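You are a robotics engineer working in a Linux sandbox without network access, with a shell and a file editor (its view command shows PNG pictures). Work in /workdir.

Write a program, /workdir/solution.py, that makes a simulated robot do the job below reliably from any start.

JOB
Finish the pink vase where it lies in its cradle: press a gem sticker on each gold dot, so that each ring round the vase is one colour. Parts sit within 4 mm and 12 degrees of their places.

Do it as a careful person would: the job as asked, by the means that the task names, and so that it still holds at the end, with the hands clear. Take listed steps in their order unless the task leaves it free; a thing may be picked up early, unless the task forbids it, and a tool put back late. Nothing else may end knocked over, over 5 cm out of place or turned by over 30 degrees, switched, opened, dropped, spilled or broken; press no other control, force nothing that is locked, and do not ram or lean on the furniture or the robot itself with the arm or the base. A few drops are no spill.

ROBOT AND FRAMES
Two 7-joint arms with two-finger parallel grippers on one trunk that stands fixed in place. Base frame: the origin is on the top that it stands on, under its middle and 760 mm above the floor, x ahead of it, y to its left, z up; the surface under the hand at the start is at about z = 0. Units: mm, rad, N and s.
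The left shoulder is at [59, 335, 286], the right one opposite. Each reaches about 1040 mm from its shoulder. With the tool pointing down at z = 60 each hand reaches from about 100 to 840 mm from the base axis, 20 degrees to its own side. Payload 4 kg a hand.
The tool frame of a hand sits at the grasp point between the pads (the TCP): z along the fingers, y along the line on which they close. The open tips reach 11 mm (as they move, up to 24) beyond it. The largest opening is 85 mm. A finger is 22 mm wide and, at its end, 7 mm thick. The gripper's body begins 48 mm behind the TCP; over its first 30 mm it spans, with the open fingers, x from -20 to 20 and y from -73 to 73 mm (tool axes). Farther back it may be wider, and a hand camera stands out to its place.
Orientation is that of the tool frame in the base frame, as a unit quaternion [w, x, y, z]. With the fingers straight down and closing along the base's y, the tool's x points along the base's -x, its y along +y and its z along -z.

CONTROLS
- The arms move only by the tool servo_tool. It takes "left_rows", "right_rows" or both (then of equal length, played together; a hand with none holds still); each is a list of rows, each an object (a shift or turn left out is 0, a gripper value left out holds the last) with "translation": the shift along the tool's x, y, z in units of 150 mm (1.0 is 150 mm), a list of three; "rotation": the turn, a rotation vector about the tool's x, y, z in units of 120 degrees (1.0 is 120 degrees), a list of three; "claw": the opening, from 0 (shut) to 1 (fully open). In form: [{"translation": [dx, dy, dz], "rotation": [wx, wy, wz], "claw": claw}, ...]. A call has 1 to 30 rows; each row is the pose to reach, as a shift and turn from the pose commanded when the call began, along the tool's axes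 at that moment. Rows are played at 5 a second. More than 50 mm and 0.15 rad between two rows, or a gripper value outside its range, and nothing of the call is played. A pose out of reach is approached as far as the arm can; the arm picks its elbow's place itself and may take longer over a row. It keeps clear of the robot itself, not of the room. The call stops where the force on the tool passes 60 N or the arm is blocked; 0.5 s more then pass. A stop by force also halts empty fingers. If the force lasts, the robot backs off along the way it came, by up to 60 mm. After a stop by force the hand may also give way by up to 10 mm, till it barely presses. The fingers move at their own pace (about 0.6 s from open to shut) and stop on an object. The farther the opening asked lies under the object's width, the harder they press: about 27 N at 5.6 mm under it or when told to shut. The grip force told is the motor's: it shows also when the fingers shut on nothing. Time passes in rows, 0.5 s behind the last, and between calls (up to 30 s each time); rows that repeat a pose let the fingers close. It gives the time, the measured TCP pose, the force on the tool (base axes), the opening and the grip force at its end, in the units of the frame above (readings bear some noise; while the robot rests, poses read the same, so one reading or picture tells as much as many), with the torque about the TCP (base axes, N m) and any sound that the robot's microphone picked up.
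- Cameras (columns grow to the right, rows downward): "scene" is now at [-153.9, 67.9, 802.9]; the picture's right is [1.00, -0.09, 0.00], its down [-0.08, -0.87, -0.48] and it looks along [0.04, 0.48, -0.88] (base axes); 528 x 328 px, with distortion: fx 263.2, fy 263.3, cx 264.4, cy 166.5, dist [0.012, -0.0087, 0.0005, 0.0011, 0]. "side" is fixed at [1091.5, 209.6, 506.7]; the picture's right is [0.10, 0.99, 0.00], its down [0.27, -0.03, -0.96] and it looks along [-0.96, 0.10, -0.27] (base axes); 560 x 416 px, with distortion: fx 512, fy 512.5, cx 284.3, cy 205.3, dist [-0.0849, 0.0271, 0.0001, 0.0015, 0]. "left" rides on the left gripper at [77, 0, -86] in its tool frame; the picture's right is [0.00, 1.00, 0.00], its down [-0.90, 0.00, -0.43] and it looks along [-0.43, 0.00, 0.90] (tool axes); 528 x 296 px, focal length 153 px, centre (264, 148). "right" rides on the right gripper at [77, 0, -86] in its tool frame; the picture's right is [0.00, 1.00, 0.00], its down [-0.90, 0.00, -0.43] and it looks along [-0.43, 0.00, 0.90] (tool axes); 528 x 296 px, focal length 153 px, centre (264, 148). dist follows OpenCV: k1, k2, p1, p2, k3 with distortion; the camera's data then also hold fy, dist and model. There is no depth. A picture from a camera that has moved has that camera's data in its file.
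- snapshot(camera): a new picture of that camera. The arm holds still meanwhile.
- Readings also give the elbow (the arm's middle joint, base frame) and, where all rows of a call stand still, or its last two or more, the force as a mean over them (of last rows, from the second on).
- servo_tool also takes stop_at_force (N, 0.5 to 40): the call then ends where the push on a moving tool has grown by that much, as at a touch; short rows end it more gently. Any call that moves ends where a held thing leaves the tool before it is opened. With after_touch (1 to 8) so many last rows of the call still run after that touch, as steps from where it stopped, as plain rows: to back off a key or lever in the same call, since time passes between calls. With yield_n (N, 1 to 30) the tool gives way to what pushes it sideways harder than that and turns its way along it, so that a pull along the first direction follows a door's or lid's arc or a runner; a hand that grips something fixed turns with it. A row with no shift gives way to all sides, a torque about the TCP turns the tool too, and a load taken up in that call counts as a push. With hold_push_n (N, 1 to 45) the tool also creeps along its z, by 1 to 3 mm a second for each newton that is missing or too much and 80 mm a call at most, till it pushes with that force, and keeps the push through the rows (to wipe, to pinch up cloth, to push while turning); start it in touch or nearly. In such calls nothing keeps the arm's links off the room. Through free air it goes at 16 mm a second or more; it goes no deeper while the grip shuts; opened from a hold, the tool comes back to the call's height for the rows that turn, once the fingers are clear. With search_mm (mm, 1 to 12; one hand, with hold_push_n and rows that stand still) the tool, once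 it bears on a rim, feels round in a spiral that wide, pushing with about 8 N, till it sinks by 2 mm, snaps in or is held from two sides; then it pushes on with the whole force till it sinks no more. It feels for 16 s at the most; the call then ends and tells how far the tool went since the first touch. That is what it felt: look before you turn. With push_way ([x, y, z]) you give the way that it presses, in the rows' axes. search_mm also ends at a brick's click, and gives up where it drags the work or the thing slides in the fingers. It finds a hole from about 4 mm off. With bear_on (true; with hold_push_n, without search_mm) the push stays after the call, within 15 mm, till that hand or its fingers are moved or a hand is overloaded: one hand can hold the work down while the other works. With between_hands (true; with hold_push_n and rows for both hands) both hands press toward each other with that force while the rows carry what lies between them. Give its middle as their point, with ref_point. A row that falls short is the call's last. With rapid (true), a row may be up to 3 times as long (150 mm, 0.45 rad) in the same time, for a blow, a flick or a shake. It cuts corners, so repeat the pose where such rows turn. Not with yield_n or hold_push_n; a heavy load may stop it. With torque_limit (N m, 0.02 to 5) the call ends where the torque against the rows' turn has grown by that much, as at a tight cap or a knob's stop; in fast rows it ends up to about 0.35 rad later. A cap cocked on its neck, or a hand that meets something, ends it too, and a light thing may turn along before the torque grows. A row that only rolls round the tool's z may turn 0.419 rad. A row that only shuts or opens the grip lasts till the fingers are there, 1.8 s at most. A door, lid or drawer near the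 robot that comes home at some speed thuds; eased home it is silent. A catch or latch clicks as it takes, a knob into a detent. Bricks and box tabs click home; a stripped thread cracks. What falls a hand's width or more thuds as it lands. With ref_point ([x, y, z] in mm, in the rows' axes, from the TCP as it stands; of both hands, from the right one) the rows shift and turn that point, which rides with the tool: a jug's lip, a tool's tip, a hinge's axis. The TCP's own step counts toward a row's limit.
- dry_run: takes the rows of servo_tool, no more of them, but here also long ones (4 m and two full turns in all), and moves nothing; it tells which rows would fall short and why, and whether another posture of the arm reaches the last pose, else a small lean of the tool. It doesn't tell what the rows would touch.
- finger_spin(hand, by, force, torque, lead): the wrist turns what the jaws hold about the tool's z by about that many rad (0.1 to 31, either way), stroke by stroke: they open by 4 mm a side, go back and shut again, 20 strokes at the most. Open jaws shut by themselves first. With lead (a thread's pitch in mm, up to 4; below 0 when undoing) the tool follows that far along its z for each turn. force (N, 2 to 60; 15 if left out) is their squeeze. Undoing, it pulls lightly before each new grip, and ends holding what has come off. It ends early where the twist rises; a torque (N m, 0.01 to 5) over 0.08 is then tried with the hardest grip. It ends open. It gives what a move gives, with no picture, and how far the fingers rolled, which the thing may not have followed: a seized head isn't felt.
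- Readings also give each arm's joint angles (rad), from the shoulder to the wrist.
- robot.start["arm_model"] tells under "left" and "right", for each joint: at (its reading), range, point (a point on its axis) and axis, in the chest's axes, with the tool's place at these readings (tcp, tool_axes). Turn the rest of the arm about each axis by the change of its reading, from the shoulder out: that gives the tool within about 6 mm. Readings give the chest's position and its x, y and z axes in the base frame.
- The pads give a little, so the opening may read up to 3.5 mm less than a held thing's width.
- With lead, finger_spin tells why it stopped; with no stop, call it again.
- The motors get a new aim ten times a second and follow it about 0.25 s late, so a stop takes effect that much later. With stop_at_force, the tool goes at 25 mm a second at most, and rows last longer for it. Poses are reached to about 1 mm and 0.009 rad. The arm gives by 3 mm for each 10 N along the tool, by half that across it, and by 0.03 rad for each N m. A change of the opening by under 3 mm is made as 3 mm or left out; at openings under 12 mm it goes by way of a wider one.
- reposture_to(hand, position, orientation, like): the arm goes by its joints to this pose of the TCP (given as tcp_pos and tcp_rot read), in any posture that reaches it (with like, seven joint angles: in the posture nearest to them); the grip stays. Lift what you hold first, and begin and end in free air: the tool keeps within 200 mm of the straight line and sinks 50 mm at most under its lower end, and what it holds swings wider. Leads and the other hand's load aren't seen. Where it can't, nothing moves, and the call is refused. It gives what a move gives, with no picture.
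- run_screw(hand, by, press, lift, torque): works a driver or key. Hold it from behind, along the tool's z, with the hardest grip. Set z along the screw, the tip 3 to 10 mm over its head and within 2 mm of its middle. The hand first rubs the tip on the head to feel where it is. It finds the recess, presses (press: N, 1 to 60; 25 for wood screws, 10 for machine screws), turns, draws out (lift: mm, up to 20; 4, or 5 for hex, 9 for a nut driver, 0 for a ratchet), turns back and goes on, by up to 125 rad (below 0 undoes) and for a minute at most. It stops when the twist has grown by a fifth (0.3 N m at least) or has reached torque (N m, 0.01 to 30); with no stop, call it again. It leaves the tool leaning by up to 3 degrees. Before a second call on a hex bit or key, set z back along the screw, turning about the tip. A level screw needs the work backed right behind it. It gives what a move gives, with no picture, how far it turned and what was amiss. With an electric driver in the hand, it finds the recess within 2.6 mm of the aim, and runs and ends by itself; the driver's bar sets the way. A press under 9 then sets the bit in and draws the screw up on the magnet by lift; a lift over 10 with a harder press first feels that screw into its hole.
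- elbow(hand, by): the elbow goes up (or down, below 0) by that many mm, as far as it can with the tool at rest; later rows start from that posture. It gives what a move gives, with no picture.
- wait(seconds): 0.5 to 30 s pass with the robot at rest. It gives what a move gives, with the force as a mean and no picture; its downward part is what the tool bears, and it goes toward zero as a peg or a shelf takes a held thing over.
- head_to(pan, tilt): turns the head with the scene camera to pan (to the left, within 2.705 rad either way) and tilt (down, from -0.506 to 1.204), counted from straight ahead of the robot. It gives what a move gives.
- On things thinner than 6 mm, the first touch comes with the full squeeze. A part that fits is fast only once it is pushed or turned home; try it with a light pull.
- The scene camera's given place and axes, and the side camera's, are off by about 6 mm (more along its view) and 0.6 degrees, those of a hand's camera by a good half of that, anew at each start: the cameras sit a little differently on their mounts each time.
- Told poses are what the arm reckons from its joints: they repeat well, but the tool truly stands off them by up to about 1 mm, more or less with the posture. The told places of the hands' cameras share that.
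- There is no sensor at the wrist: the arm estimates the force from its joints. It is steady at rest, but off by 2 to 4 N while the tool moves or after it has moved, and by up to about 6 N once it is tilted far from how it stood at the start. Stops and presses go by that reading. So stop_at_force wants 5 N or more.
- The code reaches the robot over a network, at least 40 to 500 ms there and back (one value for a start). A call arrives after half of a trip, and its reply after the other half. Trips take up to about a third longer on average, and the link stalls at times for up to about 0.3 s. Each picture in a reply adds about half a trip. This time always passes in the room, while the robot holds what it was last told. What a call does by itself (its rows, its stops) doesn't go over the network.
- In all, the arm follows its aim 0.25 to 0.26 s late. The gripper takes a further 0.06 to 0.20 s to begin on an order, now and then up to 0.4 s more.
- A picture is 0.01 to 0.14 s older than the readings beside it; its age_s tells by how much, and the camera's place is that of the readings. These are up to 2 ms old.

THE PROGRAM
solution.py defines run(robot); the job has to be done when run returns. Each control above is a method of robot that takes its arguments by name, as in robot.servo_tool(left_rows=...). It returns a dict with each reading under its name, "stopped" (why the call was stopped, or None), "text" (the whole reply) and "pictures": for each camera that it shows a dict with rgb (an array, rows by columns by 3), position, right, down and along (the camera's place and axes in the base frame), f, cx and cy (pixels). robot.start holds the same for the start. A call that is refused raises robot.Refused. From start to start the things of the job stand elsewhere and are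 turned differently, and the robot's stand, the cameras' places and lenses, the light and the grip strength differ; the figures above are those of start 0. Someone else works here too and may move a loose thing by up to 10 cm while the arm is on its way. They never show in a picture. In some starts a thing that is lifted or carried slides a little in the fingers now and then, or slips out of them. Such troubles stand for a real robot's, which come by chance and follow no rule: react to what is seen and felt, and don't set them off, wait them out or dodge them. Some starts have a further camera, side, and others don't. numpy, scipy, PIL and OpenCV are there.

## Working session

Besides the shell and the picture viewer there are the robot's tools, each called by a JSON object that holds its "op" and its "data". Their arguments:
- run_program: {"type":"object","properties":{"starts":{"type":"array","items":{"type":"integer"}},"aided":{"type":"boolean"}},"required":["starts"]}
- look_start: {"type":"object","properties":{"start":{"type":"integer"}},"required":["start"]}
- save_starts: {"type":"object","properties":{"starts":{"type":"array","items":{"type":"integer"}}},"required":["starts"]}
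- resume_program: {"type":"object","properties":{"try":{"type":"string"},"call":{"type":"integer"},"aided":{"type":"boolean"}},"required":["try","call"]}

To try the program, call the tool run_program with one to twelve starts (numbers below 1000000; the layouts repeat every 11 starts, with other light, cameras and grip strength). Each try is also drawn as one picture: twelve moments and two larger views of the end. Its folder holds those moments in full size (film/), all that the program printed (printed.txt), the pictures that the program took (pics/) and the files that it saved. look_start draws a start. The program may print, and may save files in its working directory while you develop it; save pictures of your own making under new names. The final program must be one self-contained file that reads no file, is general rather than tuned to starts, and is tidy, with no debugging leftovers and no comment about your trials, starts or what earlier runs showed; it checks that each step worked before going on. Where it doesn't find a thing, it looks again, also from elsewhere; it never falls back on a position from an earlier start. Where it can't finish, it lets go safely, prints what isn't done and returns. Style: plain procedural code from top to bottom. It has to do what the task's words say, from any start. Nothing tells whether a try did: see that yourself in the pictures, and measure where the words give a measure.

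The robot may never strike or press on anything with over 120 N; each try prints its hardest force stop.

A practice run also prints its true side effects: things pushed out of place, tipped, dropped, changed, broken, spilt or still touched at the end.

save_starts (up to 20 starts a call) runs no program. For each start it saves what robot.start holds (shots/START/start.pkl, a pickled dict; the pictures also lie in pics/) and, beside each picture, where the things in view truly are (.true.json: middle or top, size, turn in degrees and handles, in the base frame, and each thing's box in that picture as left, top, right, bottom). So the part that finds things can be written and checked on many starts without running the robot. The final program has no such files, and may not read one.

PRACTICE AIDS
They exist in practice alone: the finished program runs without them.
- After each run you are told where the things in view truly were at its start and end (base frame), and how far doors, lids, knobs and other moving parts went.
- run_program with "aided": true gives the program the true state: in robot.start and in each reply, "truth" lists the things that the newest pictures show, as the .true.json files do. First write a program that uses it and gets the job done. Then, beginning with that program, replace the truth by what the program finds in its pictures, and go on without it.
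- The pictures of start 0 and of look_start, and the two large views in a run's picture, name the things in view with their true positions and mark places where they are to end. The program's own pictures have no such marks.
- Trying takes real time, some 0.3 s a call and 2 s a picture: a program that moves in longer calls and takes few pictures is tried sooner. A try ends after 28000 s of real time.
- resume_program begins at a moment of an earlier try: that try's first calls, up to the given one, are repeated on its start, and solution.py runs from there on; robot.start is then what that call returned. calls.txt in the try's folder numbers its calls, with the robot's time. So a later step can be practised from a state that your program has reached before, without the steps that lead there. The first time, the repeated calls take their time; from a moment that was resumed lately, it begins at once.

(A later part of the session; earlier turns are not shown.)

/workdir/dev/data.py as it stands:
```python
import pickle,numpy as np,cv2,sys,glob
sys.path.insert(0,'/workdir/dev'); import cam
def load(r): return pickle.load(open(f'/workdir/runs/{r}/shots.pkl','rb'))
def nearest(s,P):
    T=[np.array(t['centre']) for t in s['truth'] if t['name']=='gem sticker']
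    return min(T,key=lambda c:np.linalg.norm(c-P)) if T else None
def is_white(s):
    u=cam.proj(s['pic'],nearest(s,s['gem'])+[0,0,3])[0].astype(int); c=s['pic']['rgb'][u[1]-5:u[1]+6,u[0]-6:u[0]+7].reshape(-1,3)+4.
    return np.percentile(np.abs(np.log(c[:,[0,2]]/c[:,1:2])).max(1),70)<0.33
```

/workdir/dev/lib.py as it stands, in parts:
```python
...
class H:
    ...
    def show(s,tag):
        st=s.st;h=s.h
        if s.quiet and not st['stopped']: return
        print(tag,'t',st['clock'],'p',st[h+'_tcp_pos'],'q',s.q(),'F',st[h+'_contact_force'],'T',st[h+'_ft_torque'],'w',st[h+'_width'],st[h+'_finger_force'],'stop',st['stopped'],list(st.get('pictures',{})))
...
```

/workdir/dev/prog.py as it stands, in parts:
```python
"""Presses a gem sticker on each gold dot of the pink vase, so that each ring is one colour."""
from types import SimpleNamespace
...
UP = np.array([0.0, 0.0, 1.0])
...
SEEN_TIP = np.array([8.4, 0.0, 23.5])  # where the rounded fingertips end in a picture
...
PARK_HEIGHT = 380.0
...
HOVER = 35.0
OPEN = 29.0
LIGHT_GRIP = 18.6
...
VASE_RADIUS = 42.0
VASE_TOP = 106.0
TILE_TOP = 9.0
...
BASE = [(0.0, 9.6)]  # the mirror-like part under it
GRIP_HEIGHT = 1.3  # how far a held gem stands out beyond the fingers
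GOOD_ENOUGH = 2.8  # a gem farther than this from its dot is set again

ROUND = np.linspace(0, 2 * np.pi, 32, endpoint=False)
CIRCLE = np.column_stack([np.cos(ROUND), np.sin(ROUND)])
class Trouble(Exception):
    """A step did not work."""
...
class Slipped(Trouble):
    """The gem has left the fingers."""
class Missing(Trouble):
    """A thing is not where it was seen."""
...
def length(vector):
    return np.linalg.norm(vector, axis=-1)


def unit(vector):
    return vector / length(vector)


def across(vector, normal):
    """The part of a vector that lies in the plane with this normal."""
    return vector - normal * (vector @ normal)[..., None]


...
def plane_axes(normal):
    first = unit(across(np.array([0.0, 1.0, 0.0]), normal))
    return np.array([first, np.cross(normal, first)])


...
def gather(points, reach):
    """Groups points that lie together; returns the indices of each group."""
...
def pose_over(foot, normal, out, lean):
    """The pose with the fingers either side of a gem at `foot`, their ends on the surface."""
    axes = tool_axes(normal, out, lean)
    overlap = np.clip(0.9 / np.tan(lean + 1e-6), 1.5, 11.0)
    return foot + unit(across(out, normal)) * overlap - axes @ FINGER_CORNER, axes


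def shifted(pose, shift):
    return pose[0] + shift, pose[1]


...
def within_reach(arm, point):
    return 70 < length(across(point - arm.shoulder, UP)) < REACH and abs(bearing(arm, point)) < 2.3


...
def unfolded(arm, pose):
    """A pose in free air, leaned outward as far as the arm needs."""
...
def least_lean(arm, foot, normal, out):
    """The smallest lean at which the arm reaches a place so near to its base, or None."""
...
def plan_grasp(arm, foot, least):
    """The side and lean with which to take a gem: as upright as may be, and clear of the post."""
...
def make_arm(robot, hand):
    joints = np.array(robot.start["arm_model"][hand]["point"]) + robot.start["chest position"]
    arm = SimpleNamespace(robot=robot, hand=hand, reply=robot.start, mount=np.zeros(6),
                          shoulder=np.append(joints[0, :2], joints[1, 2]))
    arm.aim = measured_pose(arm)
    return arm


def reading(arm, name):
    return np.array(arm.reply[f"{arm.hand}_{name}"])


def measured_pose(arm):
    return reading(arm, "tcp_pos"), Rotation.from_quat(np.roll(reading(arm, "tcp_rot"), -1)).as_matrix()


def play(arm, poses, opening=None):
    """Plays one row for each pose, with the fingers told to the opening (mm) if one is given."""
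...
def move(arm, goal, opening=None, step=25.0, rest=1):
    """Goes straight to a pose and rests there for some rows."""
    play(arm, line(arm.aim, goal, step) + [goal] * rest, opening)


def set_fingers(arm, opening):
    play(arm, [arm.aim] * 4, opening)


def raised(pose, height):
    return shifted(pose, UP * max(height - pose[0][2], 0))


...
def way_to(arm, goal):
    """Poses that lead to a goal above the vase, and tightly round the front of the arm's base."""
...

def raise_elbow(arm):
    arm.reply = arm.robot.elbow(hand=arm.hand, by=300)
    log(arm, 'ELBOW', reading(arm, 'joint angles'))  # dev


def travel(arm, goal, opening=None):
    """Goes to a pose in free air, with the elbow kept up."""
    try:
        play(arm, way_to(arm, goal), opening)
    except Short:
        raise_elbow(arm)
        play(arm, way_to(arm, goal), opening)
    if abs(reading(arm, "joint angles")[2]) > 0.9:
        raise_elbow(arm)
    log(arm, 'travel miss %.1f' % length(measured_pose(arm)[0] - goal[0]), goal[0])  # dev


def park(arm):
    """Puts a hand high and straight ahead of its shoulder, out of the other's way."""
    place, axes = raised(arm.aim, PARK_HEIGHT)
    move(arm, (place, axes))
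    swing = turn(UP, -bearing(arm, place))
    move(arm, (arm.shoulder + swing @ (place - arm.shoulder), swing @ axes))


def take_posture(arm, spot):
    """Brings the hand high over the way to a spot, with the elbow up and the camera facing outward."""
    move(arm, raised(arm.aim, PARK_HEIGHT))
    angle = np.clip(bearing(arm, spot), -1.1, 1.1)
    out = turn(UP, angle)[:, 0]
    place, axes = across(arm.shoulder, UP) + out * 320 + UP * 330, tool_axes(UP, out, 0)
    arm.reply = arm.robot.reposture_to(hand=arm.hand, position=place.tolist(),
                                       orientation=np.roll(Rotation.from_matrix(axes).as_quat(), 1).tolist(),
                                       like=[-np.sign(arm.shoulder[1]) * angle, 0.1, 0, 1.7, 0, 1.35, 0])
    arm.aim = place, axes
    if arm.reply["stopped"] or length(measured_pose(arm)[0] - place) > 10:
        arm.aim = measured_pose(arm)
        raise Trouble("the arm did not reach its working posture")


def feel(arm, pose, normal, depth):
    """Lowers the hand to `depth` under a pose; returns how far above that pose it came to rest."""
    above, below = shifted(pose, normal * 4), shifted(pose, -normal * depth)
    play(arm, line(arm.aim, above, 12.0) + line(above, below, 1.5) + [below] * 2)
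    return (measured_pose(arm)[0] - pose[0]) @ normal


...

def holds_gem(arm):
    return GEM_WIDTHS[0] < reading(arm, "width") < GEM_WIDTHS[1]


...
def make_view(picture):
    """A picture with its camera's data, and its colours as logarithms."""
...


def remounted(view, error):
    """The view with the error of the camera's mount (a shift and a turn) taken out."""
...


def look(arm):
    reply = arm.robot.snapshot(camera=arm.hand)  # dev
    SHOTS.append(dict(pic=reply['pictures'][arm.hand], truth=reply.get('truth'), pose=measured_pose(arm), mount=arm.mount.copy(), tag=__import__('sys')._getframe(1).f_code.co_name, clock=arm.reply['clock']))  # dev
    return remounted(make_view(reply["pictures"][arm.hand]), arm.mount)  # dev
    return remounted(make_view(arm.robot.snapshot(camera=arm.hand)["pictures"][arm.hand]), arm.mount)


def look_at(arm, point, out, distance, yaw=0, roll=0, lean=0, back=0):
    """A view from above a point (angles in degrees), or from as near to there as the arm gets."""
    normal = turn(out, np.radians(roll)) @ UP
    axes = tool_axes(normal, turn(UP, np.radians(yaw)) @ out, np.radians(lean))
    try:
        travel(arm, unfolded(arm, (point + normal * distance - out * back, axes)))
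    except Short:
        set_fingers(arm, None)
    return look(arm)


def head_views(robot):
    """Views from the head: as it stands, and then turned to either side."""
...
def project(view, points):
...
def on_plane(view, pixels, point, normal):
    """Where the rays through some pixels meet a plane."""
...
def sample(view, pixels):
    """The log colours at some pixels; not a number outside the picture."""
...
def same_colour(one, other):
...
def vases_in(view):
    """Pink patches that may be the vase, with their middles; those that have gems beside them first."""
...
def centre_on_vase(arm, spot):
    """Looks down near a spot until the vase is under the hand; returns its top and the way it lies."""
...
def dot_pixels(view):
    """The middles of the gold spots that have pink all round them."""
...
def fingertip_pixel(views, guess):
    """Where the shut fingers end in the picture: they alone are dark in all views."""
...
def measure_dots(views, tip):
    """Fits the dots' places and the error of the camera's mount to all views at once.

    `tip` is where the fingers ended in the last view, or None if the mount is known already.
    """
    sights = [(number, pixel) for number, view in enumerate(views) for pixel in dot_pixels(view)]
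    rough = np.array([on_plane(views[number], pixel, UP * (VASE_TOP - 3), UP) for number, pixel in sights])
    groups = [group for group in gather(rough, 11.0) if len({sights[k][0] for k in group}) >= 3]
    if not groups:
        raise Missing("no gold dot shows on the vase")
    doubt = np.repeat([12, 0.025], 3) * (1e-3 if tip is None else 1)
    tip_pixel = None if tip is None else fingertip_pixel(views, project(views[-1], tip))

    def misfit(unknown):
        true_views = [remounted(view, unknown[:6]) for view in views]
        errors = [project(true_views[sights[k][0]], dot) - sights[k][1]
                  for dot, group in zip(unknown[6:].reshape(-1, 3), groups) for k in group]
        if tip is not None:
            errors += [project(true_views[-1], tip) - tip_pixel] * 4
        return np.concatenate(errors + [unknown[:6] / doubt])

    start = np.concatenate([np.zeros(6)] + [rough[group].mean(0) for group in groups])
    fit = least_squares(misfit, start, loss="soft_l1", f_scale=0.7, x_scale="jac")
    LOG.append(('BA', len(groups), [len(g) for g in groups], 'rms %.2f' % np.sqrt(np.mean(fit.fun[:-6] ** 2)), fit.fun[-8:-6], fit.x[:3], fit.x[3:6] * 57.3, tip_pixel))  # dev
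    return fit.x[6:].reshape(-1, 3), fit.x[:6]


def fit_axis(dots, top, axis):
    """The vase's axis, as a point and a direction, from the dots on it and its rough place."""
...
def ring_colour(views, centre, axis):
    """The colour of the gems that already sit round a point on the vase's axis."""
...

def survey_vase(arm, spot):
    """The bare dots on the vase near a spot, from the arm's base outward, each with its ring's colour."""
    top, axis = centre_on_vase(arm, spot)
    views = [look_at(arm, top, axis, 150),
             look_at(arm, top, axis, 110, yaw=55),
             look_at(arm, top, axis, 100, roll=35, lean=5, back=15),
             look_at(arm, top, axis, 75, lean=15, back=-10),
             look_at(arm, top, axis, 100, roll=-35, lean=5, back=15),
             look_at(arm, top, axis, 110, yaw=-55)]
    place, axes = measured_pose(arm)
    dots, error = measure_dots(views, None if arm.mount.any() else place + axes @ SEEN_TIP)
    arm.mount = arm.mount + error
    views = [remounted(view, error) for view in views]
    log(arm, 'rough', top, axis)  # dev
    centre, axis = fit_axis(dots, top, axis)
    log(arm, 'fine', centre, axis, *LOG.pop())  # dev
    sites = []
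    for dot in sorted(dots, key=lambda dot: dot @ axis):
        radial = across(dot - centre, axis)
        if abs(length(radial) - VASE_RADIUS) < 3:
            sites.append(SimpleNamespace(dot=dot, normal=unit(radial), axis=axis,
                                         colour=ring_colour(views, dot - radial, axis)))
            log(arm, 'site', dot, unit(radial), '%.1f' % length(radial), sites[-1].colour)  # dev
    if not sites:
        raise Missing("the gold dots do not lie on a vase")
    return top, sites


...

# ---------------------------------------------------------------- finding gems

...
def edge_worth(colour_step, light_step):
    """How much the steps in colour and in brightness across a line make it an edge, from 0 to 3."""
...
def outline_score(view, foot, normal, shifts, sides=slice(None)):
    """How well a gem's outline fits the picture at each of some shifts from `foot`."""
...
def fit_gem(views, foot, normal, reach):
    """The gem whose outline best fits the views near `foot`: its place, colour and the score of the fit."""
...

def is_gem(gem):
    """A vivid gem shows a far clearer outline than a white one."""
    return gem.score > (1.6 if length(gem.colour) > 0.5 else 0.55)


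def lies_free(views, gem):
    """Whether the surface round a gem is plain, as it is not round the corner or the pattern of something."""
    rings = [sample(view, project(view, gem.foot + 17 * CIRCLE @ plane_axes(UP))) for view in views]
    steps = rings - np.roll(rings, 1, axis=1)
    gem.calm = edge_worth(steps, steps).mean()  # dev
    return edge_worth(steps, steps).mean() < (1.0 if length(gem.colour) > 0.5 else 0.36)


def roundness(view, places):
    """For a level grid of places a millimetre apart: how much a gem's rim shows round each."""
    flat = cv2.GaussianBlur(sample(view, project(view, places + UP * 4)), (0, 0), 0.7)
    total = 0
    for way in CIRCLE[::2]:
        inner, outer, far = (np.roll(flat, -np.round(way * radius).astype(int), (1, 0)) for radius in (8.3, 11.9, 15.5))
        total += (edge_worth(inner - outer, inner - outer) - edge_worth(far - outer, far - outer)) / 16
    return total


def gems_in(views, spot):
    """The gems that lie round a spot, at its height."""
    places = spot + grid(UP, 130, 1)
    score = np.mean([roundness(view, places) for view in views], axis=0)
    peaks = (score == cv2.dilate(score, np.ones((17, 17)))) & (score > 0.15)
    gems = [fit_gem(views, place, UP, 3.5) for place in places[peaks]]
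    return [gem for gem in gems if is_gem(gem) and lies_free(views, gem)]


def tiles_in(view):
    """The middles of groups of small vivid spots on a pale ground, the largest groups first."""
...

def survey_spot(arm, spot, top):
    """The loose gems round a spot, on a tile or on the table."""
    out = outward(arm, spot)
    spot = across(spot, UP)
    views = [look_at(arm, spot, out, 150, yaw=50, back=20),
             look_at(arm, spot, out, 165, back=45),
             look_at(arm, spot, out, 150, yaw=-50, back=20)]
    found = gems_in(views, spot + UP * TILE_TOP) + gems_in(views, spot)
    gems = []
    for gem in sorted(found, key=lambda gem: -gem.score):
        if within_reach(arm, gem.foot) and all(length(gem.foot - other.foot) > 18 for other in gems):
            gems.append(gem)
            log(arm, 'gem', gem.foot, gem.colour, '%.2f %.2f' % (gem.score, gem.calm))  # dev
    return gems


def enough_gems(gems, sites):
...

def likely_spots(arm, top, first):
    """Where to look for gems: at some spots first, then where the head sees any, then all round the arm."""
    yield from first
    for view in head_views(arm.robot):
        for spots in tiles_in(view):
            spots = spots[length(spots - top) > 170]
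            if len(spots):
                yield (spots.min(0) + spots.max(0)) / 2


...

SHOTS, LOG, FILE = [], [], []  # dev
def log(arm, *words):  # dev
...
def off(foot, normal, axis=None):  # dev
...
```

```bash
cd /workdir/dev; cat > t8.py <<'EOF'
from data import *
from prog import *
import prog
np.set_printoptions(precision=2,suppress=True,linewidth=220)
for r in sys.argv[1:]:
    S=load(r); sv=S[2:8]; V=[make_view(s['pic']) for s in sv]
    P,R=sv[-1]['pose']
    for tip in (P+R@SEEN_TIP,):
        dots,e=measure_dots(V,tip); print(LOG[-1])
    for v,s in zip(V,sv):
        t=remounted(v,e); px=dot_pixels(v); pr=project(t,dots)
        d=[px[length(px-p).argmin()]-p for p in pr if length(px-p).min()<4]
        print(len(px),len(d),np.mean(d,0),np.std(d,0),'tip',project(v,s['pose'][0]+s['pose'][1]@SEEN_TIP),s['pic']['age_s'])
    print(dots[np.argsort(np.abs(dots[:,1]))].T)
EOF
python3 t8.py 024_start10 024_start8; python3 sh.py ../runs/024_start10 4 2.5 210,100,320,200 2 3 5 7 46 47 66 67;  grep -h travel ../runs/022_start4/log.txt | head -13
```

```text
('BA', 11, [6, 5, 6, 5, 5, 4, 6, 5, 6, 4, 4], 'rms 0.51', array([-0.53,  0.03]), array([ 2.97, -1.37, -8.14]), array([-0.57, -0.08,  0.87]), array([261.13, 164.82]))
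10 10 [0.41 0.09] [0.18 0.2 ] tip [263.73 165.52] 0.037
11 11 [-0.02 -0.06] [0.13 0.21] tip [263.66 164.9 ] 0.041
8 8 [-0.14  0.97] [0.06 0.37] tip [263.18 165.08] 0.031
10 10 [-0.12  0.05] [0.07 0.17] tip [263.34 165.33] 0.036
6 6 [-0.26 -1.59] [0.11 0.45] tip [263.68 165.4 ] 0.034
11 11 [-0.11 -0.11] [0.12 0.09] tip [263.41 165.88] 0.038
[[102.93 103.   103.39 103.52  70.77 103.86  70.96 104.08  71.21 104.34  71.29]
 [433.07 456.81 480.83 504.8  505.17 528.95 529.08 552.97 553.18 577.39 577.41]
 [104.47 103.42 103.76 103.1  103.08 102.74 103.1  102.98 103.04 103.06 102.46]]
('BA', 11, [6, 6, 6, 6, 5, 5, 6, 6, 5, 5, 4], 'rms 0.09', array([0.11, 0.04]), array([ 1.92,  0.08, -5.69]), array([ 0.15,  0.39, -0.1 ]), array([260.47, 164.78]))
11 11 [-0.09 -0.03] [0.06 0.14] tip [264.02 165.35] 0.048
11 11 [ 0.03 -0.01] [0.1  0.05] tip [263.26 165.21] 0.043
10 10 [-0.    0.02] [0.07 0.1 ] tip [263.84 165.35] 0.055
10 10 [ 0.06 -0.04] [0.06 0.05] tip [263.68 165.18] 0.041
7 7 [0.01 0.03] [0.09 0.1 ] tip [263.48 165.51] 0.042
11 11 [0.02 0.04] [0.06 0.05] tip [263.81 165.24] 0.048
[[  -0.89   -0.93   -0.84   31.28   -0.95   31.25   -0.82   31.31   -0.95   31.27   -0.88]
 [-434.66 -458.14 -481.68 -505.17 -505.19 -528.65 -528.67 -552.18 -552.19 -575.64 -575.66]
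 [ 103.8   103.51  103.67  103.58  103.5   103.53  103.6   103.56  103.61  103.51  103.55]]
18 travel 15 miss 0.7 0.005 [-1.1 -0.3  0.5  2.3  0.2  1.2 -0.3]
22 travel 12 miss 0.3 0.003 [-0.8 -0.3  0.8  2.4  0.3  1.   0.5]
25 travel 12 miss 0.4 0.001 [-0.6 -0.4  1.8  2.3  0.   1.1  0.5]
30 travel 10 miss 0.2 0.006 [ 0.3 -0.2  2.1  2.3  0.2  1.  -0.2]
34 travel 10 miss 0.3 0.003 [ 1.2 -0.3  2.1  2.3  0.5  1.3 -1.3]
39 travel 12 miss 0.3 0.003 [ 0.6  0.2  2.7  2.4 -0.1  1.  -0.6]
45 travel 15 miss 0.3 0.003 [ 1.  -0.3  2.5  2.   0.3  0.8 -0.2]
49 travel 9 miss 0.5 0.003 [ 1.1 -0.6  2.5  1.9  0.4  0.8  0.3]
55 travel 18 miss 0.4 0.002 [ 1.2 -0.5  2.7  1.9  0.3  0.8 -1. ]
67 travel 47 miss 0.6 0.003 [ 2.9  0.   1.4  2.5 -0.   0.8 -0.8]
72 travel 10 miss 0.5 0.003 [ 2.6 -0.1  1.   2.5  0.1  1.  -0.1]
75 travel 10 miss 0.5 0.003 [2.6 0.  1.1 2.5 0.  0.8 0.9]
81 travel 17 miss 0.6 0.003 [ 2.1  0.7  0.9  2.5 -0.6  0.9  0.7]
```

View /workdir/dev/z.png

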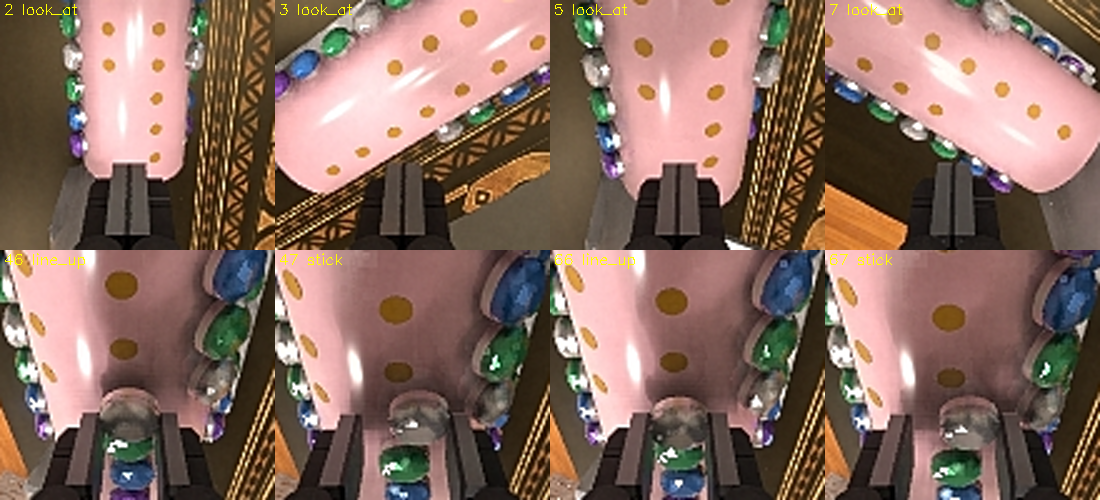

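```bash
cd /workdir/dev; cat > t9.py <<'EOF'
from data import *
from prog import *
np.set_printoptions(precision=2,suppress=True,linewidth=220)
def ba(views,tip,w,use=None,scale=0.7):
    sights = [(number, pixel) for number, view in enumerate(views) for pixel in dot_pixels(view)]
    rough = np.array([on_plane(views[number], pixel, UP * (VASE_TOP - 3), UP) for number, pixel in sights])
    groups = [group for group in gather(rough, 11.0) if len({sights[k][0] for k in group}) >= 3]
    doubt = np.repeat([12, 0.025], 3)
    tp=fingertip_pixel(views, project(views[-1], tip))
    def misfit(unknown):
        true_views = [remounted(view, unknown[:6]) for view in views]
        errors = [(project(true_views[sights[k][0]], dot) - sights[k][1])*(1 if use is None or sights[k][0] in use else 0) for dot, group in zip(unknown[6:].reshape(-1, 3), groups) for k in group]
        errors += [w*(project(true_views[-1], tip) - tp)]
        return np.concatenate(errors + [unknown[:6] / doubt])
    start = np.concatenate([np.zeros(6)] + [rough[group].mean(0) for group in groups])
    fit = least_squares(misfit, start, loss="soft_l1", f_scale=scale, x_scale="jac")
    d=fit.x[6:].reshape(-1,3); d=d[np.argsort(np.abs(d[:,1]))]
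    print(w,use,'rms %.2f'%np.sqrt(np.mean(fit.fun[:-8]**2)),fit.x[:3],fit.x[3:6]*57.3,'tip',project(remounted(views[-1],fit.x[:6]),tip)-tp,d[0],d[-2:].mean(0),fit.status,fit.nfev)
for r in sys.argv[1:]:
    S=load(r); sv=S[2:8]; V=[make_view(s['pic']) for s in sv]
    P,R=sv[-1]['pose']; tip=P+R@SEEN_TIP
    ba(V,tip,0); ba(V,tip,2); ba(V,tip,0,(0,1,3,5)); ba(V,tip,2,(0,1,3,5)); ba(V,tip,2,(0,1,2,3,5));ba(V,tip,2,(0,1,3,4,5))
    for s in sv:
        P,R=s['pose']; print(R.T@(np.array(s['pic']['position'])-P), R.T@s['pic']['along'], [t['centre'] for t in s['truth'] if t['name']=='pink vase'])
EOF
python3 t9.py 024_start10 024_start8; head -12 ../runs/024_start10/log.txt
```

```text
0 None rms 0.49 [ 4.41 -1.65 -6.37] [-0.59 -0.37  0.44] tip [-1.56  0.51] [103.29 433.63 104.24] [ 87.76 576.82 102.71] 2 10
2 None rms 0.51 [ 3.34 -1.36 -8.09] [-0.57 -0.15  0.76] tip [-0.79  0.03] [103.05 433.1  104.42] [ 87.79 577.39 102.75] 2 9
0 (0, 1, 3, 5) rms 0.09 [ 3.27  2.49 -3.51] [ 0.24 -0.09 -0.22] tip [-1.31 -1.68] [103.51 435.37 105.78] [ 86.74 574.76 107.03] 2 11
2 (0, 1, 3, 5) rms 0.15 [ 2.31  0.26 -2.88] [-0.16  0.11  0.07] tip [-0.67 -0.06] [103.3  434.93 104.13] [ 86.77 575.02 104.99] 3 13
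2 (0, 1, 2, 3, 5) rms 0.27 [  3.34  -2.01 -11.76] [-0.74 -0.15  0.73] tip [-0.68 -0.21] [103.28 432.01 104.2 ] [ 87.82 578.65 102.25] 2 18
2 (0, 1, 3, 4, 5) rms 0.30 [4.15 0.9  0.33] [ 0.   -0.55  2.11] tip [-0.59  0.2 ] [100.6  435.39 104.5 ] [ 89.37 573.89 104.85] 4 15
[ 76.72   0.26 -85.99] [-0.43 -0.    0.9 ] [[85.0, 505.0, 60.0]]
[ 76.12   0.14 -86.  ] [-0.43  0.    0.9 ] [[85.0, 505.0, 60.0]]
[ 76.55   0.69 -86.23] [-0.43  0.    0.9 ] [[85.0, 505.0, 60.0]]
[ 76.4    0.68 -85.68] [-0.43 -0.    0.9 ] [[85.0, 505.0, 60.0]]
[ 76.49   0.37 -85.65] [-0.43 -0.    0.9 ] [[85.0, 505.0, 60.0]]
[ 77.24   0.61 -85.81] [-0.43 -0.    0.9 ] [[85.0, 505.0, 60.0]]
0 None rms 0.09 [ 1.61 -0.09 -5.36] [ 0.12  0.45 -0.01] tip [0.33 0.2 ] [  -0.76 -434.73  103.83] [  15.17 -575.54  103.51] 2 10
2 None rms 0.09 [ 1.92  0.08 -5.69] [ 0.15  0.39 -0.1 ] tip [0.12 0.04] [  -0.89 -434.66  103.8 ] [  15.2  -575.65  103.53] 2 11
0 (0, 1, 3, 5) rms 0.06 [ 1.73 -0.24 -2.7 ] [0.14 0.4  0.12] tip [0.32 0.79] [  -0.46 -435.19  103.13] [  15.01 -574.61  103.67] 2 11
2 (0, 1, 3, 5) rms 0.07 [ 2.05  0.79 -3.08] [0.32 0.33 0.05] tip [0.11 0.03] [  -0.5  -435.35  103.91] [  15.02 -574.53  104.62] 2 12
2 (0, 1, 2, 3, 5) rms 0.08 [ 1.88  0.13 -5.52] [ 0.16  0.4  -0.12] tip [0.12 0.05] [  -0.91 -434.72  103.81] [  15.22 -575.59  103.6 ] 2 12
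2 (0, 1, 3, 4, 5) rms 0.08 [ 2.04  0.22 -5.39] [0.19 0.35 0.01] tip [0.12 0.03] [  -0.77 -434.54  103.34] [  15.06 -575.51  103.67] 2 10
[ 77.12   0.06 -86.69] [-0.43 -0.    0.9 ] [[15.0, -505.0, 60.0]]
[ 76.83   0.8  -86.74] [-0.43 -0.    0.9 ] [[15.0, -505.0, 60.0]]
[ 77.36   0.17 -86.55] [-0.43 -0.    0.9 ] [[15.0, -505.0, 60.0]]
[ 77.23   0.42 -86.88] [-0.43 -0.    0.9 ] [[15.0, -505.0, 60.0]]
[ 77.1    0.4  -86.22] [-0.43  0.    0.9 ] [[15.0, -505.0, 60.0]]
[ 77.44   0.02 -86.81] [-0.43  0.    0.9 ] [[15.0, -505.0, 60.0]]
21 #-1 travel miss 0.3 [ 77.21 517.16 296.  ]
24 #0 travel miss 0.7 [ 86.22 522.26 256.  ]
26 #1 travel miss 0.8 [ 85.92 501.91 256.  ]
30 #2 travel miss 0.5 [ 85.92 501.91 216.  ]
33 #3 travel miss 0.7 [143.4  487.4  187.92]
36 #4 travel miss 0.3 [ 85.83 511.91 181.  ]
40 #5 travel miss 0.2 [ 28.69 486.42 187.92]
44 #6 travel miss 0.3 [ 85.92 501.91 216.  ]
44 #7 rough [ 85.92 501.91 106.  ] [-0.01  1.    0.  ]
44 #7 fine [ 87.7  501.93  64.42] [-0.  1.  0.] BA 11 [6, 5, 6, 5, 5, 4, 6, 5, 6, 4, 4] rms 0.51 [-0.53  0.03] [ 2.97 -1.37 -8.14] [-0.57 -0.08  0.87] [261.13 164.82]
44 #7 site [102.93 433.07 104.47] [0.35 0.   0.94] 42.8 [0.61 0.79]
44 #7 site [103.   456.81 103.42] [0.36 0.   0.93] 41.9 [-0.72  0.69]
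```

```bash
cd /workdir/dev; python3 - <<'EOF'
s=open('prog.py').read()
def rep(a,b,n=1):
    global s
    assert s.count(a)>=1,a
    s=s.replace(a,b)
def cut(a,b,new):
    global s
    i=s.index(a); j=s.index(b,i); s=s[:i]+new+s[j:]
rep('GRIP_HEIGHT = 1.3  # how far a held gem stands out beyond the fingers\nGOOD_ENOUGH = 2.8  # a gem farther than this from its dot is set again\n',
    'STAND_OUT = 1.6  # how far a held gem stands out beyond the fingers\n')
cut('def travel(','def park(','''def travel(arm, goal, opening=None):
    """Goes to a pose in free air, with the elbow kept up."""
    try:
        play(arm, way_to(arm, goal), opening)
    except Short:
        take_posture(arm, arm.aim[0])
        play(arm, way_to(arm, goal), opening)
    if 0.9 < abs(reading(arm, "joint angles")[2]) < 2.0:
        arm.reply = arm.robot.elbow(hand=arm.hand, by=300)
    log(arm, 'travel miss %.1f' % length(measured_pose(arm)[0] - goal[0]), goal[0].round(), reading(arm, 'joint angles').round(1))  # dev


''')
cut('def raise_elbow(','def travel(','')
i=s.index('def take_posture('); j=s.index('def feel(')
tp=s[i:j]; s=s[:i]+s[j:]
tp=tp.replace("move(arm, raised(arm.aim, PARK_HEIGHT))","move(arm, raised(arm.aim, PARK_HEIGHT))\n    log(arm, 'POSTURE', reading(arm, 'joint angles'))  # dev")
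rep('def travel(',tp+'def travel(')
cut('def feel(','def holds_gem(','''def height_over(arm, pose, normal):
    return (measured_pose(arm)[0] - pose[0]) @ normal


def push_down(arm, pose, normal, start, step, force):
    """Lowers the hand in steps from `start` above a pose until it pushes so hard; returns its height then."""
    move(arm, shifted(pose, normal * start), step=12, rest=2)
    free = reading(arm, "contact_force") @ normal
    o = ['%.1f:%.1f' % (start, height_over(arm, pose, normal))]  # dev
    for height in start - step * np.arange(1, 16):
        move(arm, shifted(pose, normal * height))
        o.append('%.1f' % (reading(arm, "contact_force") @ normal - free))  # dev
        if reading(arm, "contact_force") @ normal - free > force:
            log(arm, 'push', *o, '%.1f:%.1f' % (height, height_over(arm, pose, normal)))  # dev
            return height_over(arm, pose, normal)
    raise Missing("no surface was felt")


def settle(arm, pose, normal, height):
    """Brings the hand to a height above a pose, making up for what the arm lags."""
    aim = height
    for _ in range(4):
        move(arm, shifted(pose, normal * aim), step=8, rest=2)
        miss = height_over(arm, pose, normal) - height
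        if abs(miss) < 0.35:
            break
        aim -= miss
    log(arm, 'settle %.1f %.1f %.1f' % (height, aim, miss))  # dev


''')
cut('def look(arm)','def look_at(','''def look(arm):
    arm.reply = arm.robot.snapshot(camera=arm.hand)
    SHOTS.append(dict(pic=arm.reply['pictures'][arm.hand], truth=arm.reply.get('truth'), pose=measured_pose(arm), mount=arm.mount.copy(), tag=__import__('sys')._getframe(1).f_code.co_name, clock=arm.reply['clock']))  # dev
    return remounted(make_view(arm.reply["pictures"][arm.hand]), arm.mount)


''')
rep('errors += [project(true_views[-1], tip) - tip_pixel] * 4','errors.append(8 * (project(true_views[-1], tip) - tip_pixel))')
rep('''    if not groups:
        raise Missing("no gold dot shows on the vase")
''','''    if not groups:
        return np.zeros((0, 3)), np.zeros(6)
''')
cut('def survey_vase(','# ---------------------------------------------------------------- finding gems','''def bare_sites(arm, top, axis):
    """The bare dots on the vase, from the arm's base outward, each with its ring's colour."""
    views = [look_at(arm, top, axis, 150),
             look_at(arm, top, axis, 110, yaw=55),
             look_at(arm, top, axis, 100, roll=30, lean=5, back=15),
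             look_at(arm, top, axis, 75, lean=15, back=-10),
             look_at(arm, top, axis, 100, roll=-30, lean=5, back=15),
             look_at(arm, top, axis, 110, yaw=-55)]
    place, axes = measured_pose(arm)
    take_posture(arm, top)
    dots, error = measure_dots(views, None if arm.mount.any() else place + axes @ SEEN_TIP)
    arm.mount = arm.mount + error
    views = [remounted(view, error) for view in views]
    log(arm, 'rough', top, axis)  # dev
    centre, axis = fit_axis(dots, top, axis)
    log(arm, 'fine', centre, axis, *(LOG.pop() if LOG else []))  # dev
    sites = []
    for dot in sorted(dots, key=lambda dot: dot @ axis):
        radial = across(dot - centre, axis)
        if abs(length(radial) - VASE_RADIUS) < 3:
            sites.append(SimpleNamespace(dot=dot, normal=unit(radial), axis=axis,
                                         colour=ring_colour(views, dot - radial, axis)))
            log(arm, 'site', dot, unit(radial), '%.1f' % length(radial), sites[-1].colour)  # dev
    return sites


def survey_vase(arm, spot):
    """The vase near a spot: its top, the way it lies and its bare dots."""
    top, axis = centre_on_vase(arm, spot)
    return SimpleNamespace(top=top, axis=axis, sites=bare_sites(arm, top, axis))


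def find_vase(robot, arms):
    """Finds the vase and brings the nearer hand to it; returns that arm and the vase."""
    for view in head_views(robot):
        for spot, _ in vases_in(view)[:3]:
            arm, other = sorted(arms, key=lambda arm: length(arm.shoulder - spot))
            if within_reach(arm, spot):
                park(other)
                take_posture(arm, spot)
                set_fingers(arm, 0)
                try:
                    vase = survey_vase(arm, spot)
                    if vase.sites:
                        return arm, vase
                except Missing:
                    take_posture(arm, spot)
    raise Trouble("no pink vase with gold dots was found")


''')
rep('return gem.score > (1.6 if length(gem.colour) > 0.5 else 0.55)','return gem.score > (2.0 if is_coloured(gem) else 0.55)')
rep('def is_gem(gem):\n    """A vivid gem','def is_coloured(gem):\n    return length(gem.colour) > 0.5\n\n\ndef is_gem(gem):\n    """A coloured gem')
rep('return edge_worth(steps, steps).mean() < (1.0 if length(gem.colour) > 0.5 else 0.36)','return edge_worth(steps, steps).mean() < 0.36')
rep('if is_gem(gem) and lies_free(views, gem)]','if is_gem(gem) and (lies_free(views, gem) or is_coloured(gem))]')
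rep('def survey_spot(arm, spot, top):','def survey_spot(arm, spot):'); rep('survey_spot(arm, spot, top)','survey_spot(arm, spot)')
rep('key=lambda gem: -gem.score):','key=lambda gem: -gem.score * (1 if gem.foot[2] > 0 else 0.9)):')
cut('def likely_spots(','SHOTS, LOG','''def likely_spots(arm, vase, first):
    """Where to look for gems: at some spots first, then wherever the head sees any."""
    yield from first
    for view in head_views(arm.robot):
        for spots in tiles_in(view):
            spots = spots[length(spots - vase.top) > 170]
            if len(spots):
                yield (spots.min(0) + spots.max(0)) / 2


def find_gems(arm, vase, first):
    """Looks for loose gems until there is one for each bare dot, or no place is left to look."""
    gems, seen = [], []
    for spot in likely_spots(arm, vase, first):
        if within_reach(arm, spot) and all(length((spot - other)[:2]) > 60 for other in seen):
            seen.append(spot)
            log(arm, 'spot', spot)  # dev
            gems += [gem for gem in survey_spot(arm, spot) if all(length(gem.foot - other.foot) > 18 for other in gems)]
            if enough_gems(gems, vase.sites):
                break
    return gems


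# ---------------------------------------------------------------- handling a gem

def hover_over_gem(arm, gem, least):
    """Brings the open fingers over a gem and measures it from there; returns the pose and lean to take it."""
    for _ in range(3):
        out, lean = plan_grasp(arm, gem.foot, least)
        travel(arm, shifted(pose_over(gem.foot, UP, out, lean), UP * HOVER), OPEN)
        seen = fit_gem([look(arm)], gem.foot, UP, 7)
        log(arm, 'hover', seen.foot - gem.foot, seen.colour, '%.2f' % seen.score, 'lean %.0f' % np.degrees(lean), 'true', off(seen.foot, UP, out))  # dev
        if not (is_gem(seen) and same_colour(seen.colour, gem.colour)):
            break
        shift, gem.foot = length(seen.foot - gem.foot), seen.foot
        if shift < 5:
            return pose_over(gem.foot, UP, out, lean), lean
    raise Missing("a gem is not where it was seen")


def pick(arm, gem, site):
    """Takes a gem by its rim, and notes with it how and where it was taken."""
    least = least_lean(arm, site.dot, site.normal, site.axis)
    if least is None:
        raise Trouble("a dot lies out of the hand's reach")
    for _ in range(4):
        gem.pose, gem.lean = hover_over_gem(arm, gem, least)
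        height = push_down(arm, gem.pose, UP, 3.0, 1.0, 4.0)
        if height < 3:
            settle(arm, gem.pose, UP, height + STAND_OUT)
            set_fingers(arm, 0)
            log(arm, 'grip', reading(arm, 'width'), '%.1f' % (height_over(arm, gem.pose, UP) - height))  # dev
            if holds_gem(arm):
                move(arm, shifted(gem.pose, UP * 25), step=10)
                if holds_gem(arm):
                    return
            set_fingers(arm, OPEN)
        move(arm, shifted(gem.pose, UP * HOVER), step=10)
    raise Missing("a gem could not be taken")


def put_back(arm, gem):
    """Sets the held gem down where it was taken."""
    travel(arm, shifted(gem.pose, UP * HOVER))
    height = push_down(arm, gem.pose, UP, 5.0, 1.0, 4.0)
    settle(arm, gem.pose, UP, height + 0.5)
    set_fingers(arm, OPEN)
    move(arm, shifted(gem.pose, UP * HOVER), step=10)


def hover_over_dot(arm, site, lean):
    """Carries the gem over its dot and measures the dot from there; returns None if it does not show."""
    travel(arm, shifted(pose_over(site.dot, site.normal, site.axis, lean), site.normal * HOVER))
    if not holds_gem(arm):
        raise Slipped("the gem is no longer in the fingers")
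    view = look(arm)
    dots = on_plane(view, dot_pixels(view), site.dot, site.normal)
    log(arm, 'dot', *[d - site.dot for d in dots if length(d - site.dot) < 8])  # dev
    near = dots[length(dots - site.dot) < 5]
    return near[0] if len(near) else None


def touch_down(arm, pose, dot, site, start):
    """Presses the held gem on the vase, shifting it along until it is on the dot; returns that pose and its height."""
    shifts = np.arange(-8, 8.1, 0.25)[:, None] * site.axis
    for last in (False, False, True):
        height = push_down(arm, pose, site.normal, start, 0.8, 4.0)
        scores = outline_score(look(arm), dot, site.normal, shifts, np.abs(CIRCLE[:, 1]) > 0.45)
        miss = shifts[scores.argmax()]
        log(arm, 'touch %.1f %.2f' % (miss @ site.axis, scores.max()), 'true', off(dot, site.normal, site.axis))  # dev
        if last or length(miss) < 1.3:
            return pose, height
        move(arm, shifted(pose, site.normal * (height + 4)), step=2)
        pose, start = shifted(pose, -miss), height + 2.5


def press_and_open(arm, pose, normal, height):
    """Presses the gem on in a light grip, which lets it lie flat and does not wrench it, and lets go."""
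    try:
        move(arm, shifted(pose, normal * (height + 1.8)))
        move(arm, shifted(pose, normal * (height + 1.0)), LIGHT_GRIP, rest=3)
        push_down(arm, pose, normal, height + 0.7, 0.3, 2.2)
    except Slipped:
        pass
    set_fingers(arm, OPEN)


def stick(arm, site, dot, lean):
    """Sticks the held gem on its dot; if that fails, the gem is in the fingers again and False is returned.

    A gem that has not stuck slides down against the lower finger when the fingers open.
    """
    normal, side = site.normal, np.cross(site.normal, site.axis)
    home = pose_over(dot, normal, site.axis, lean)
    pose, start, level = home, 6.0, None
    for attempt in range(6):
        pose, height = touch_down(arm, pose, dot, site, start)
        level = height if level is None else level
        press_and_open(arm, pose, normal, height)
        miss = fit_gem([look(arm)], dot, normal, 7).foot - dot
        slid = abs((dot + miss - measured_pose(arm)[0]) @ side) > 2.5
        log(arm, 'released', slid, '%.1f %.1f' % (miss @ side, miss @ site.axis), 'hand %.1f' % ((measured_pose(arm)[0] - dot) @ side), 'true', off(dot, normal, site.axis))  # dev
        if not slid:
            move(arm, shifted(pose, normal * 16), step=6)
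            move(arm, shifted(home, normal * HOVER), rest=2)
            gem = fit_gem([look(arm)], dot, normal, 7)
            miss = gem.foot - dot
            log(arm, 'done %.1f %.1f %.2f' % (miss @ side, miss @ site.axis, gem.score), 'true', off(dot, normal, site.axis))  # dev
            if not is_gem(gem):
                raise Slipped("the gem did not stay on the vase")
            if length(miss) < 2.2 + 0.2 * attempt:
                return True
            move(arm, shifted(pose, normal * 16))
        settle(arm, pose, normal, level + 0.3 + 0.2 * attempt)
        set_fingers(arm, 0)
        log(arm, 'regrip', reading(arm, 'width'))  # dev
        if not holds_gem(arm):
            raise Slipped("the gem could not be taken again")
        move(arm, shifted(pose, normal * (level + 5)), step=2)
        pose, start = pose if slid else shifted(pose, -miss), level + 3.0
    move(arm, shifted(pose, normal * HOVER), step=10)
    return False


# ---------------------------------------------------------------- the job

def set_gem(arm, vase, gem, site):
    """Brings a gem to a site. If the vase has moved, it is surveyed again. Returns whether the gem is set."""
    pick(arm, gem, site)
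    try:
        dot = hover_over_dot(arm, site, gem.lean)
        if dot is not None and stick(arm, site, dot, gem.lean):
            return True
    finally:
        if holds_gem(arm) and length(measured_pose(arm)[0] - site.dot) > 0:
            put_back(arm, gem)
    if dot is None:
        vars(vase).update(vars(survey_vase(arm, vase.top)))
    return False


def fill_sites(arm, vase):
    """Sets a gem on each bare dot for which one is found."""
    gems, setbacks = find_gems(arm, vase, []), 0
    while setbacks < 8:
        pairs = [(site, gem) for site in vase.sites for gem in gems if same_colour(gem.colour, site.colour)]
        if not pairs:
            return
        site, gem = pairs[0]
        log(arm, 'GEM', len(vase.sites), gem.foot, site.dot)  # dev
        try:
            if set_gem(arm, vase, gem, site):
                vase.sites = [other for other in vase.sites if other is not site]
                gems = [other for other in gems if other is not gem]
            else:
                setbacks += 1
        except (Missing, Slipped) as trouble:
            print(f"Looking for the gems again: {trouble}.")
            setbacks += 1
            gems = find_gems(arm, vase, [gem.foot, measured_pose(arm)[0]])


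def run(robot):
    arms = [make_arm(robot, hand) for hand in ("left", "right")]
    try:
        arm, vase = find_vase(robot, arms)
        for _ in range(2):
            fill_sites(arm, vase)
            vase.sites = bare_sites(arm, vase.top, vase.axis)
            if not vase.sites:
                break
        else:
            print(f"Not done: {len(vase.sites)} gold dots are still bare.")
    except (Trouble, robot.Refused) as trouble:
        print(f"Not done: {trouble}.")
    finally:  # dev
        pickle.dump(SHOTS, open('shots.pkl', 'wb'))  # dev


''')
open('prog.py','w').write(s)
EOF
cat > t10.py <<'EOF'
from data import *
from prog import *
import warnings; warnings.simplefilter('ignore')
np.set_printoptions(precision=2,suppress=True,linewidth=220)
S=load('024_start10')
for a in (8,11):
    V=[remounted(make_view(s['pic']),s['mount']) for s in S[a:a+3]]
    spot=across(S[a]['pose'][0],UP)
    for g in gems_in(V,spot+UP*9):
        print(g.foot,'%.2f'%g.score,'%.2f'%fit_gem(V,g.foot-UP*9,UP,9).score, '%.2f'%fit_gem(V,g.foot+UP*9,UP,9).score)
EOF
python3 t10.py; cp prog.py ../solution.py
```

```text
[162.  678.8   9. ] 2.06 2.13 1.90
[162.5 720.3   9. ] 2.01 2.19 1.85
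[162.5 739.3   9. ] 2.10 2.30 1.96
[161.5 663.8   9. ] 2.08 2.13 1.97
[ 90.5 753.8   9. ] 2.92 2.59 2.55
[ 81.5 703.3   9. ] 2.89 2.58 2.57
[ 42.5 761.8   9. ] 2.92 2.64 2.48
[ 34.  712.3   9. ] 0.98 0.93 0.83
[ -5.  769.8   9. ] 2.86 2.62 2.38
[-13.5 719.8   9. ] 2.93 2.68 2.49
[188.7 341.    9. ] 2.45 2.48 2.31
[186.7 307.5   9. ] 2.24 2.31 2.20
[174.2 308.    9. ] 2.38 2.47 2.37
[170.7 321.    9. ] 2.41 2.50 2.47
[174.7 341.    9. ] 2.48 2.47 2.45
[169.7 259.5   9. ] 2.11 2.17 2.12
[169.7 284.    9. ] 2.28 2.34 2.32
[164.7 280.5   9. ] 2.28 2.36 2.28
[164.7 297.5   9. ] 2.31 2.46 2.38
[162.7 314.5   9. ] 2.24 2.48 2.38
[161.7 330.    9. ] 2.30 2.46 2.45
[161.2 347.    9. ] 2.17 2.39 2.25
[151.7 185.    9. ] 2.81 2.42 2.05
[111.2 210.5   9. ] 2.78 2.43 2.16
[ 83.7 166.5   9. ] 0.92 0.95 0.77
[ 70.2 236.    9. ] 2.90 2.55 2.40
[ 43.2 192.    9. ] 2.78 2.31 2.27
```

```bash
cd /workdir/dev; python3 - <<'EOF'
s=open('prog.py').read()
def rep(a,b,n=1):
    global s
    assert s.count(a)>=1,a
    s=s.replace(a,b)
def cut(a,b,new):
    global s
    i=s.index(a); j=s.index(b,i); s=s[:i]+new+s[j:]
cut('def lies_free(','def roundness(','''def stands_out(views, gem):
    """Whether the surface round a gem is plain enough that it is no corner or pattern of something else."""
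    rings = [sample(view, project(view, gem.foot + 17 * CIRCLE @ plane_axes(UP))) for view in views]
    steps = rings - np.roll(rings, 1, axis=1)
    gem.calm = edge_worth(steps, steps).mean()  # dev
    return edge_worth(steps, steps).mean() < (gem.score - 1.8 if is_coloured(gem) else 0.36)


''')
rep('if is_gem(gem) and (lies_free(views, gem) or is_coloured(gem))]','if is_gem(gem) and stands_out(views, gem)]')
rep('key=lambda gem: -gem.score * (1 if gem.foot[2] > 0 else 0.9)):','key=lambda gem: gem.score + 0.15 * gem.foot[2] / TILE_TOP, reverse=True):')
rep('mount=np.zeros(6),\n','mount=np.zeros(6), gem=None,\n')
rep('''            if holds_gem(arm):
                move(arm, shifted(gem.pose, UP * 25), step=10)
''','''            if holds_gem(arm):
                arm.gem = gem
                move(arm, shifted(gem.pose, UP * 25), step=10)
''')
cut('def put_back(','def hover_over_dot(','''def let_go(arm):
    """Draws the hand back and frees it; a held gem goes back to where it was taken."""
    place, axes = arm.aim
    move(arm, unfolded(arm, (place + unit(UP - axes[:, 2]) * 25, axes)), step=8)
    if arm.gem and holds_gem(arm):
        pose = arm.gem.pose
        travel(arm, shifted(pose, UP * HOVER))
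        settle(arm, pose, UP, push_down(arm, pose, UP, 5.0, 1.0, 4.0) + 0.5)
        set_fingers(arm, OPEN)
        move(arm, shifted(pose, UP * HOVER), step=10)
    arm.gem = None


''')
rep('''    move(arm, shifted(pose, normal * HOVER), step=10)
    return False''','''    return False''')
cut('def set_gem(','def fill_sites(','''def set_gem(arm, vase, gem, site):
    """Brings a gem to a site, or else back. If the dot is not there, the vase is surveyed again."""
    pick(arm, gem, site)
    dot = hover_over_dot(arm, site, gem.lean)
    if dot is not None and stick(arm, site, dot, gem.lean):
        return True
    let_go(arm)
    if dot is None:
        vase.top, vase.axis = centre_on_vase(arm, vase.top)
        vase.sites = bare_sites(arm, vase.top, vase.axis)
    return False


''')
rep('''            gems = find_gems(arm, vase, [gem.foot, measured_pose(arm)[0]])''','''            last_seen = [gem.foot, measured_pose(arm)[0]]
            let_go(arm)
            gems = find_gems(arm, vase, last_seen)''')
open('prog.py','w').write(s)
EOF
python3 t10.py; cp prog.py ../solution.py
```

```text
[ 90.5 753.8   9. ] 2.92 2.59 2.55
[ 81.5 703.3   9. ] 2.89 2.58 2.57
[ 42.5 761.8   9. ] 2.92 2.64 2.48
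[ 34.  712.3   9. ] 0.98 0.93 0.83
[ -5.  769.8   9. ] 2.86 2.62 2.38
[-13.5 719.8   9. ] 2.93 2.68 2.49
[151.7 185.    9. ] 2.81 2.42 2.05
[111.2 210.5   9. ] 2.78 2.43 2.16
[ 83.7 166.5   9. ] 0.92 0.95 0.77
[ 70.2 236.    9. ] 2.90 2.55 2.40
[ 43.2 192.    9. ] 2.78 2.31 2.27
```

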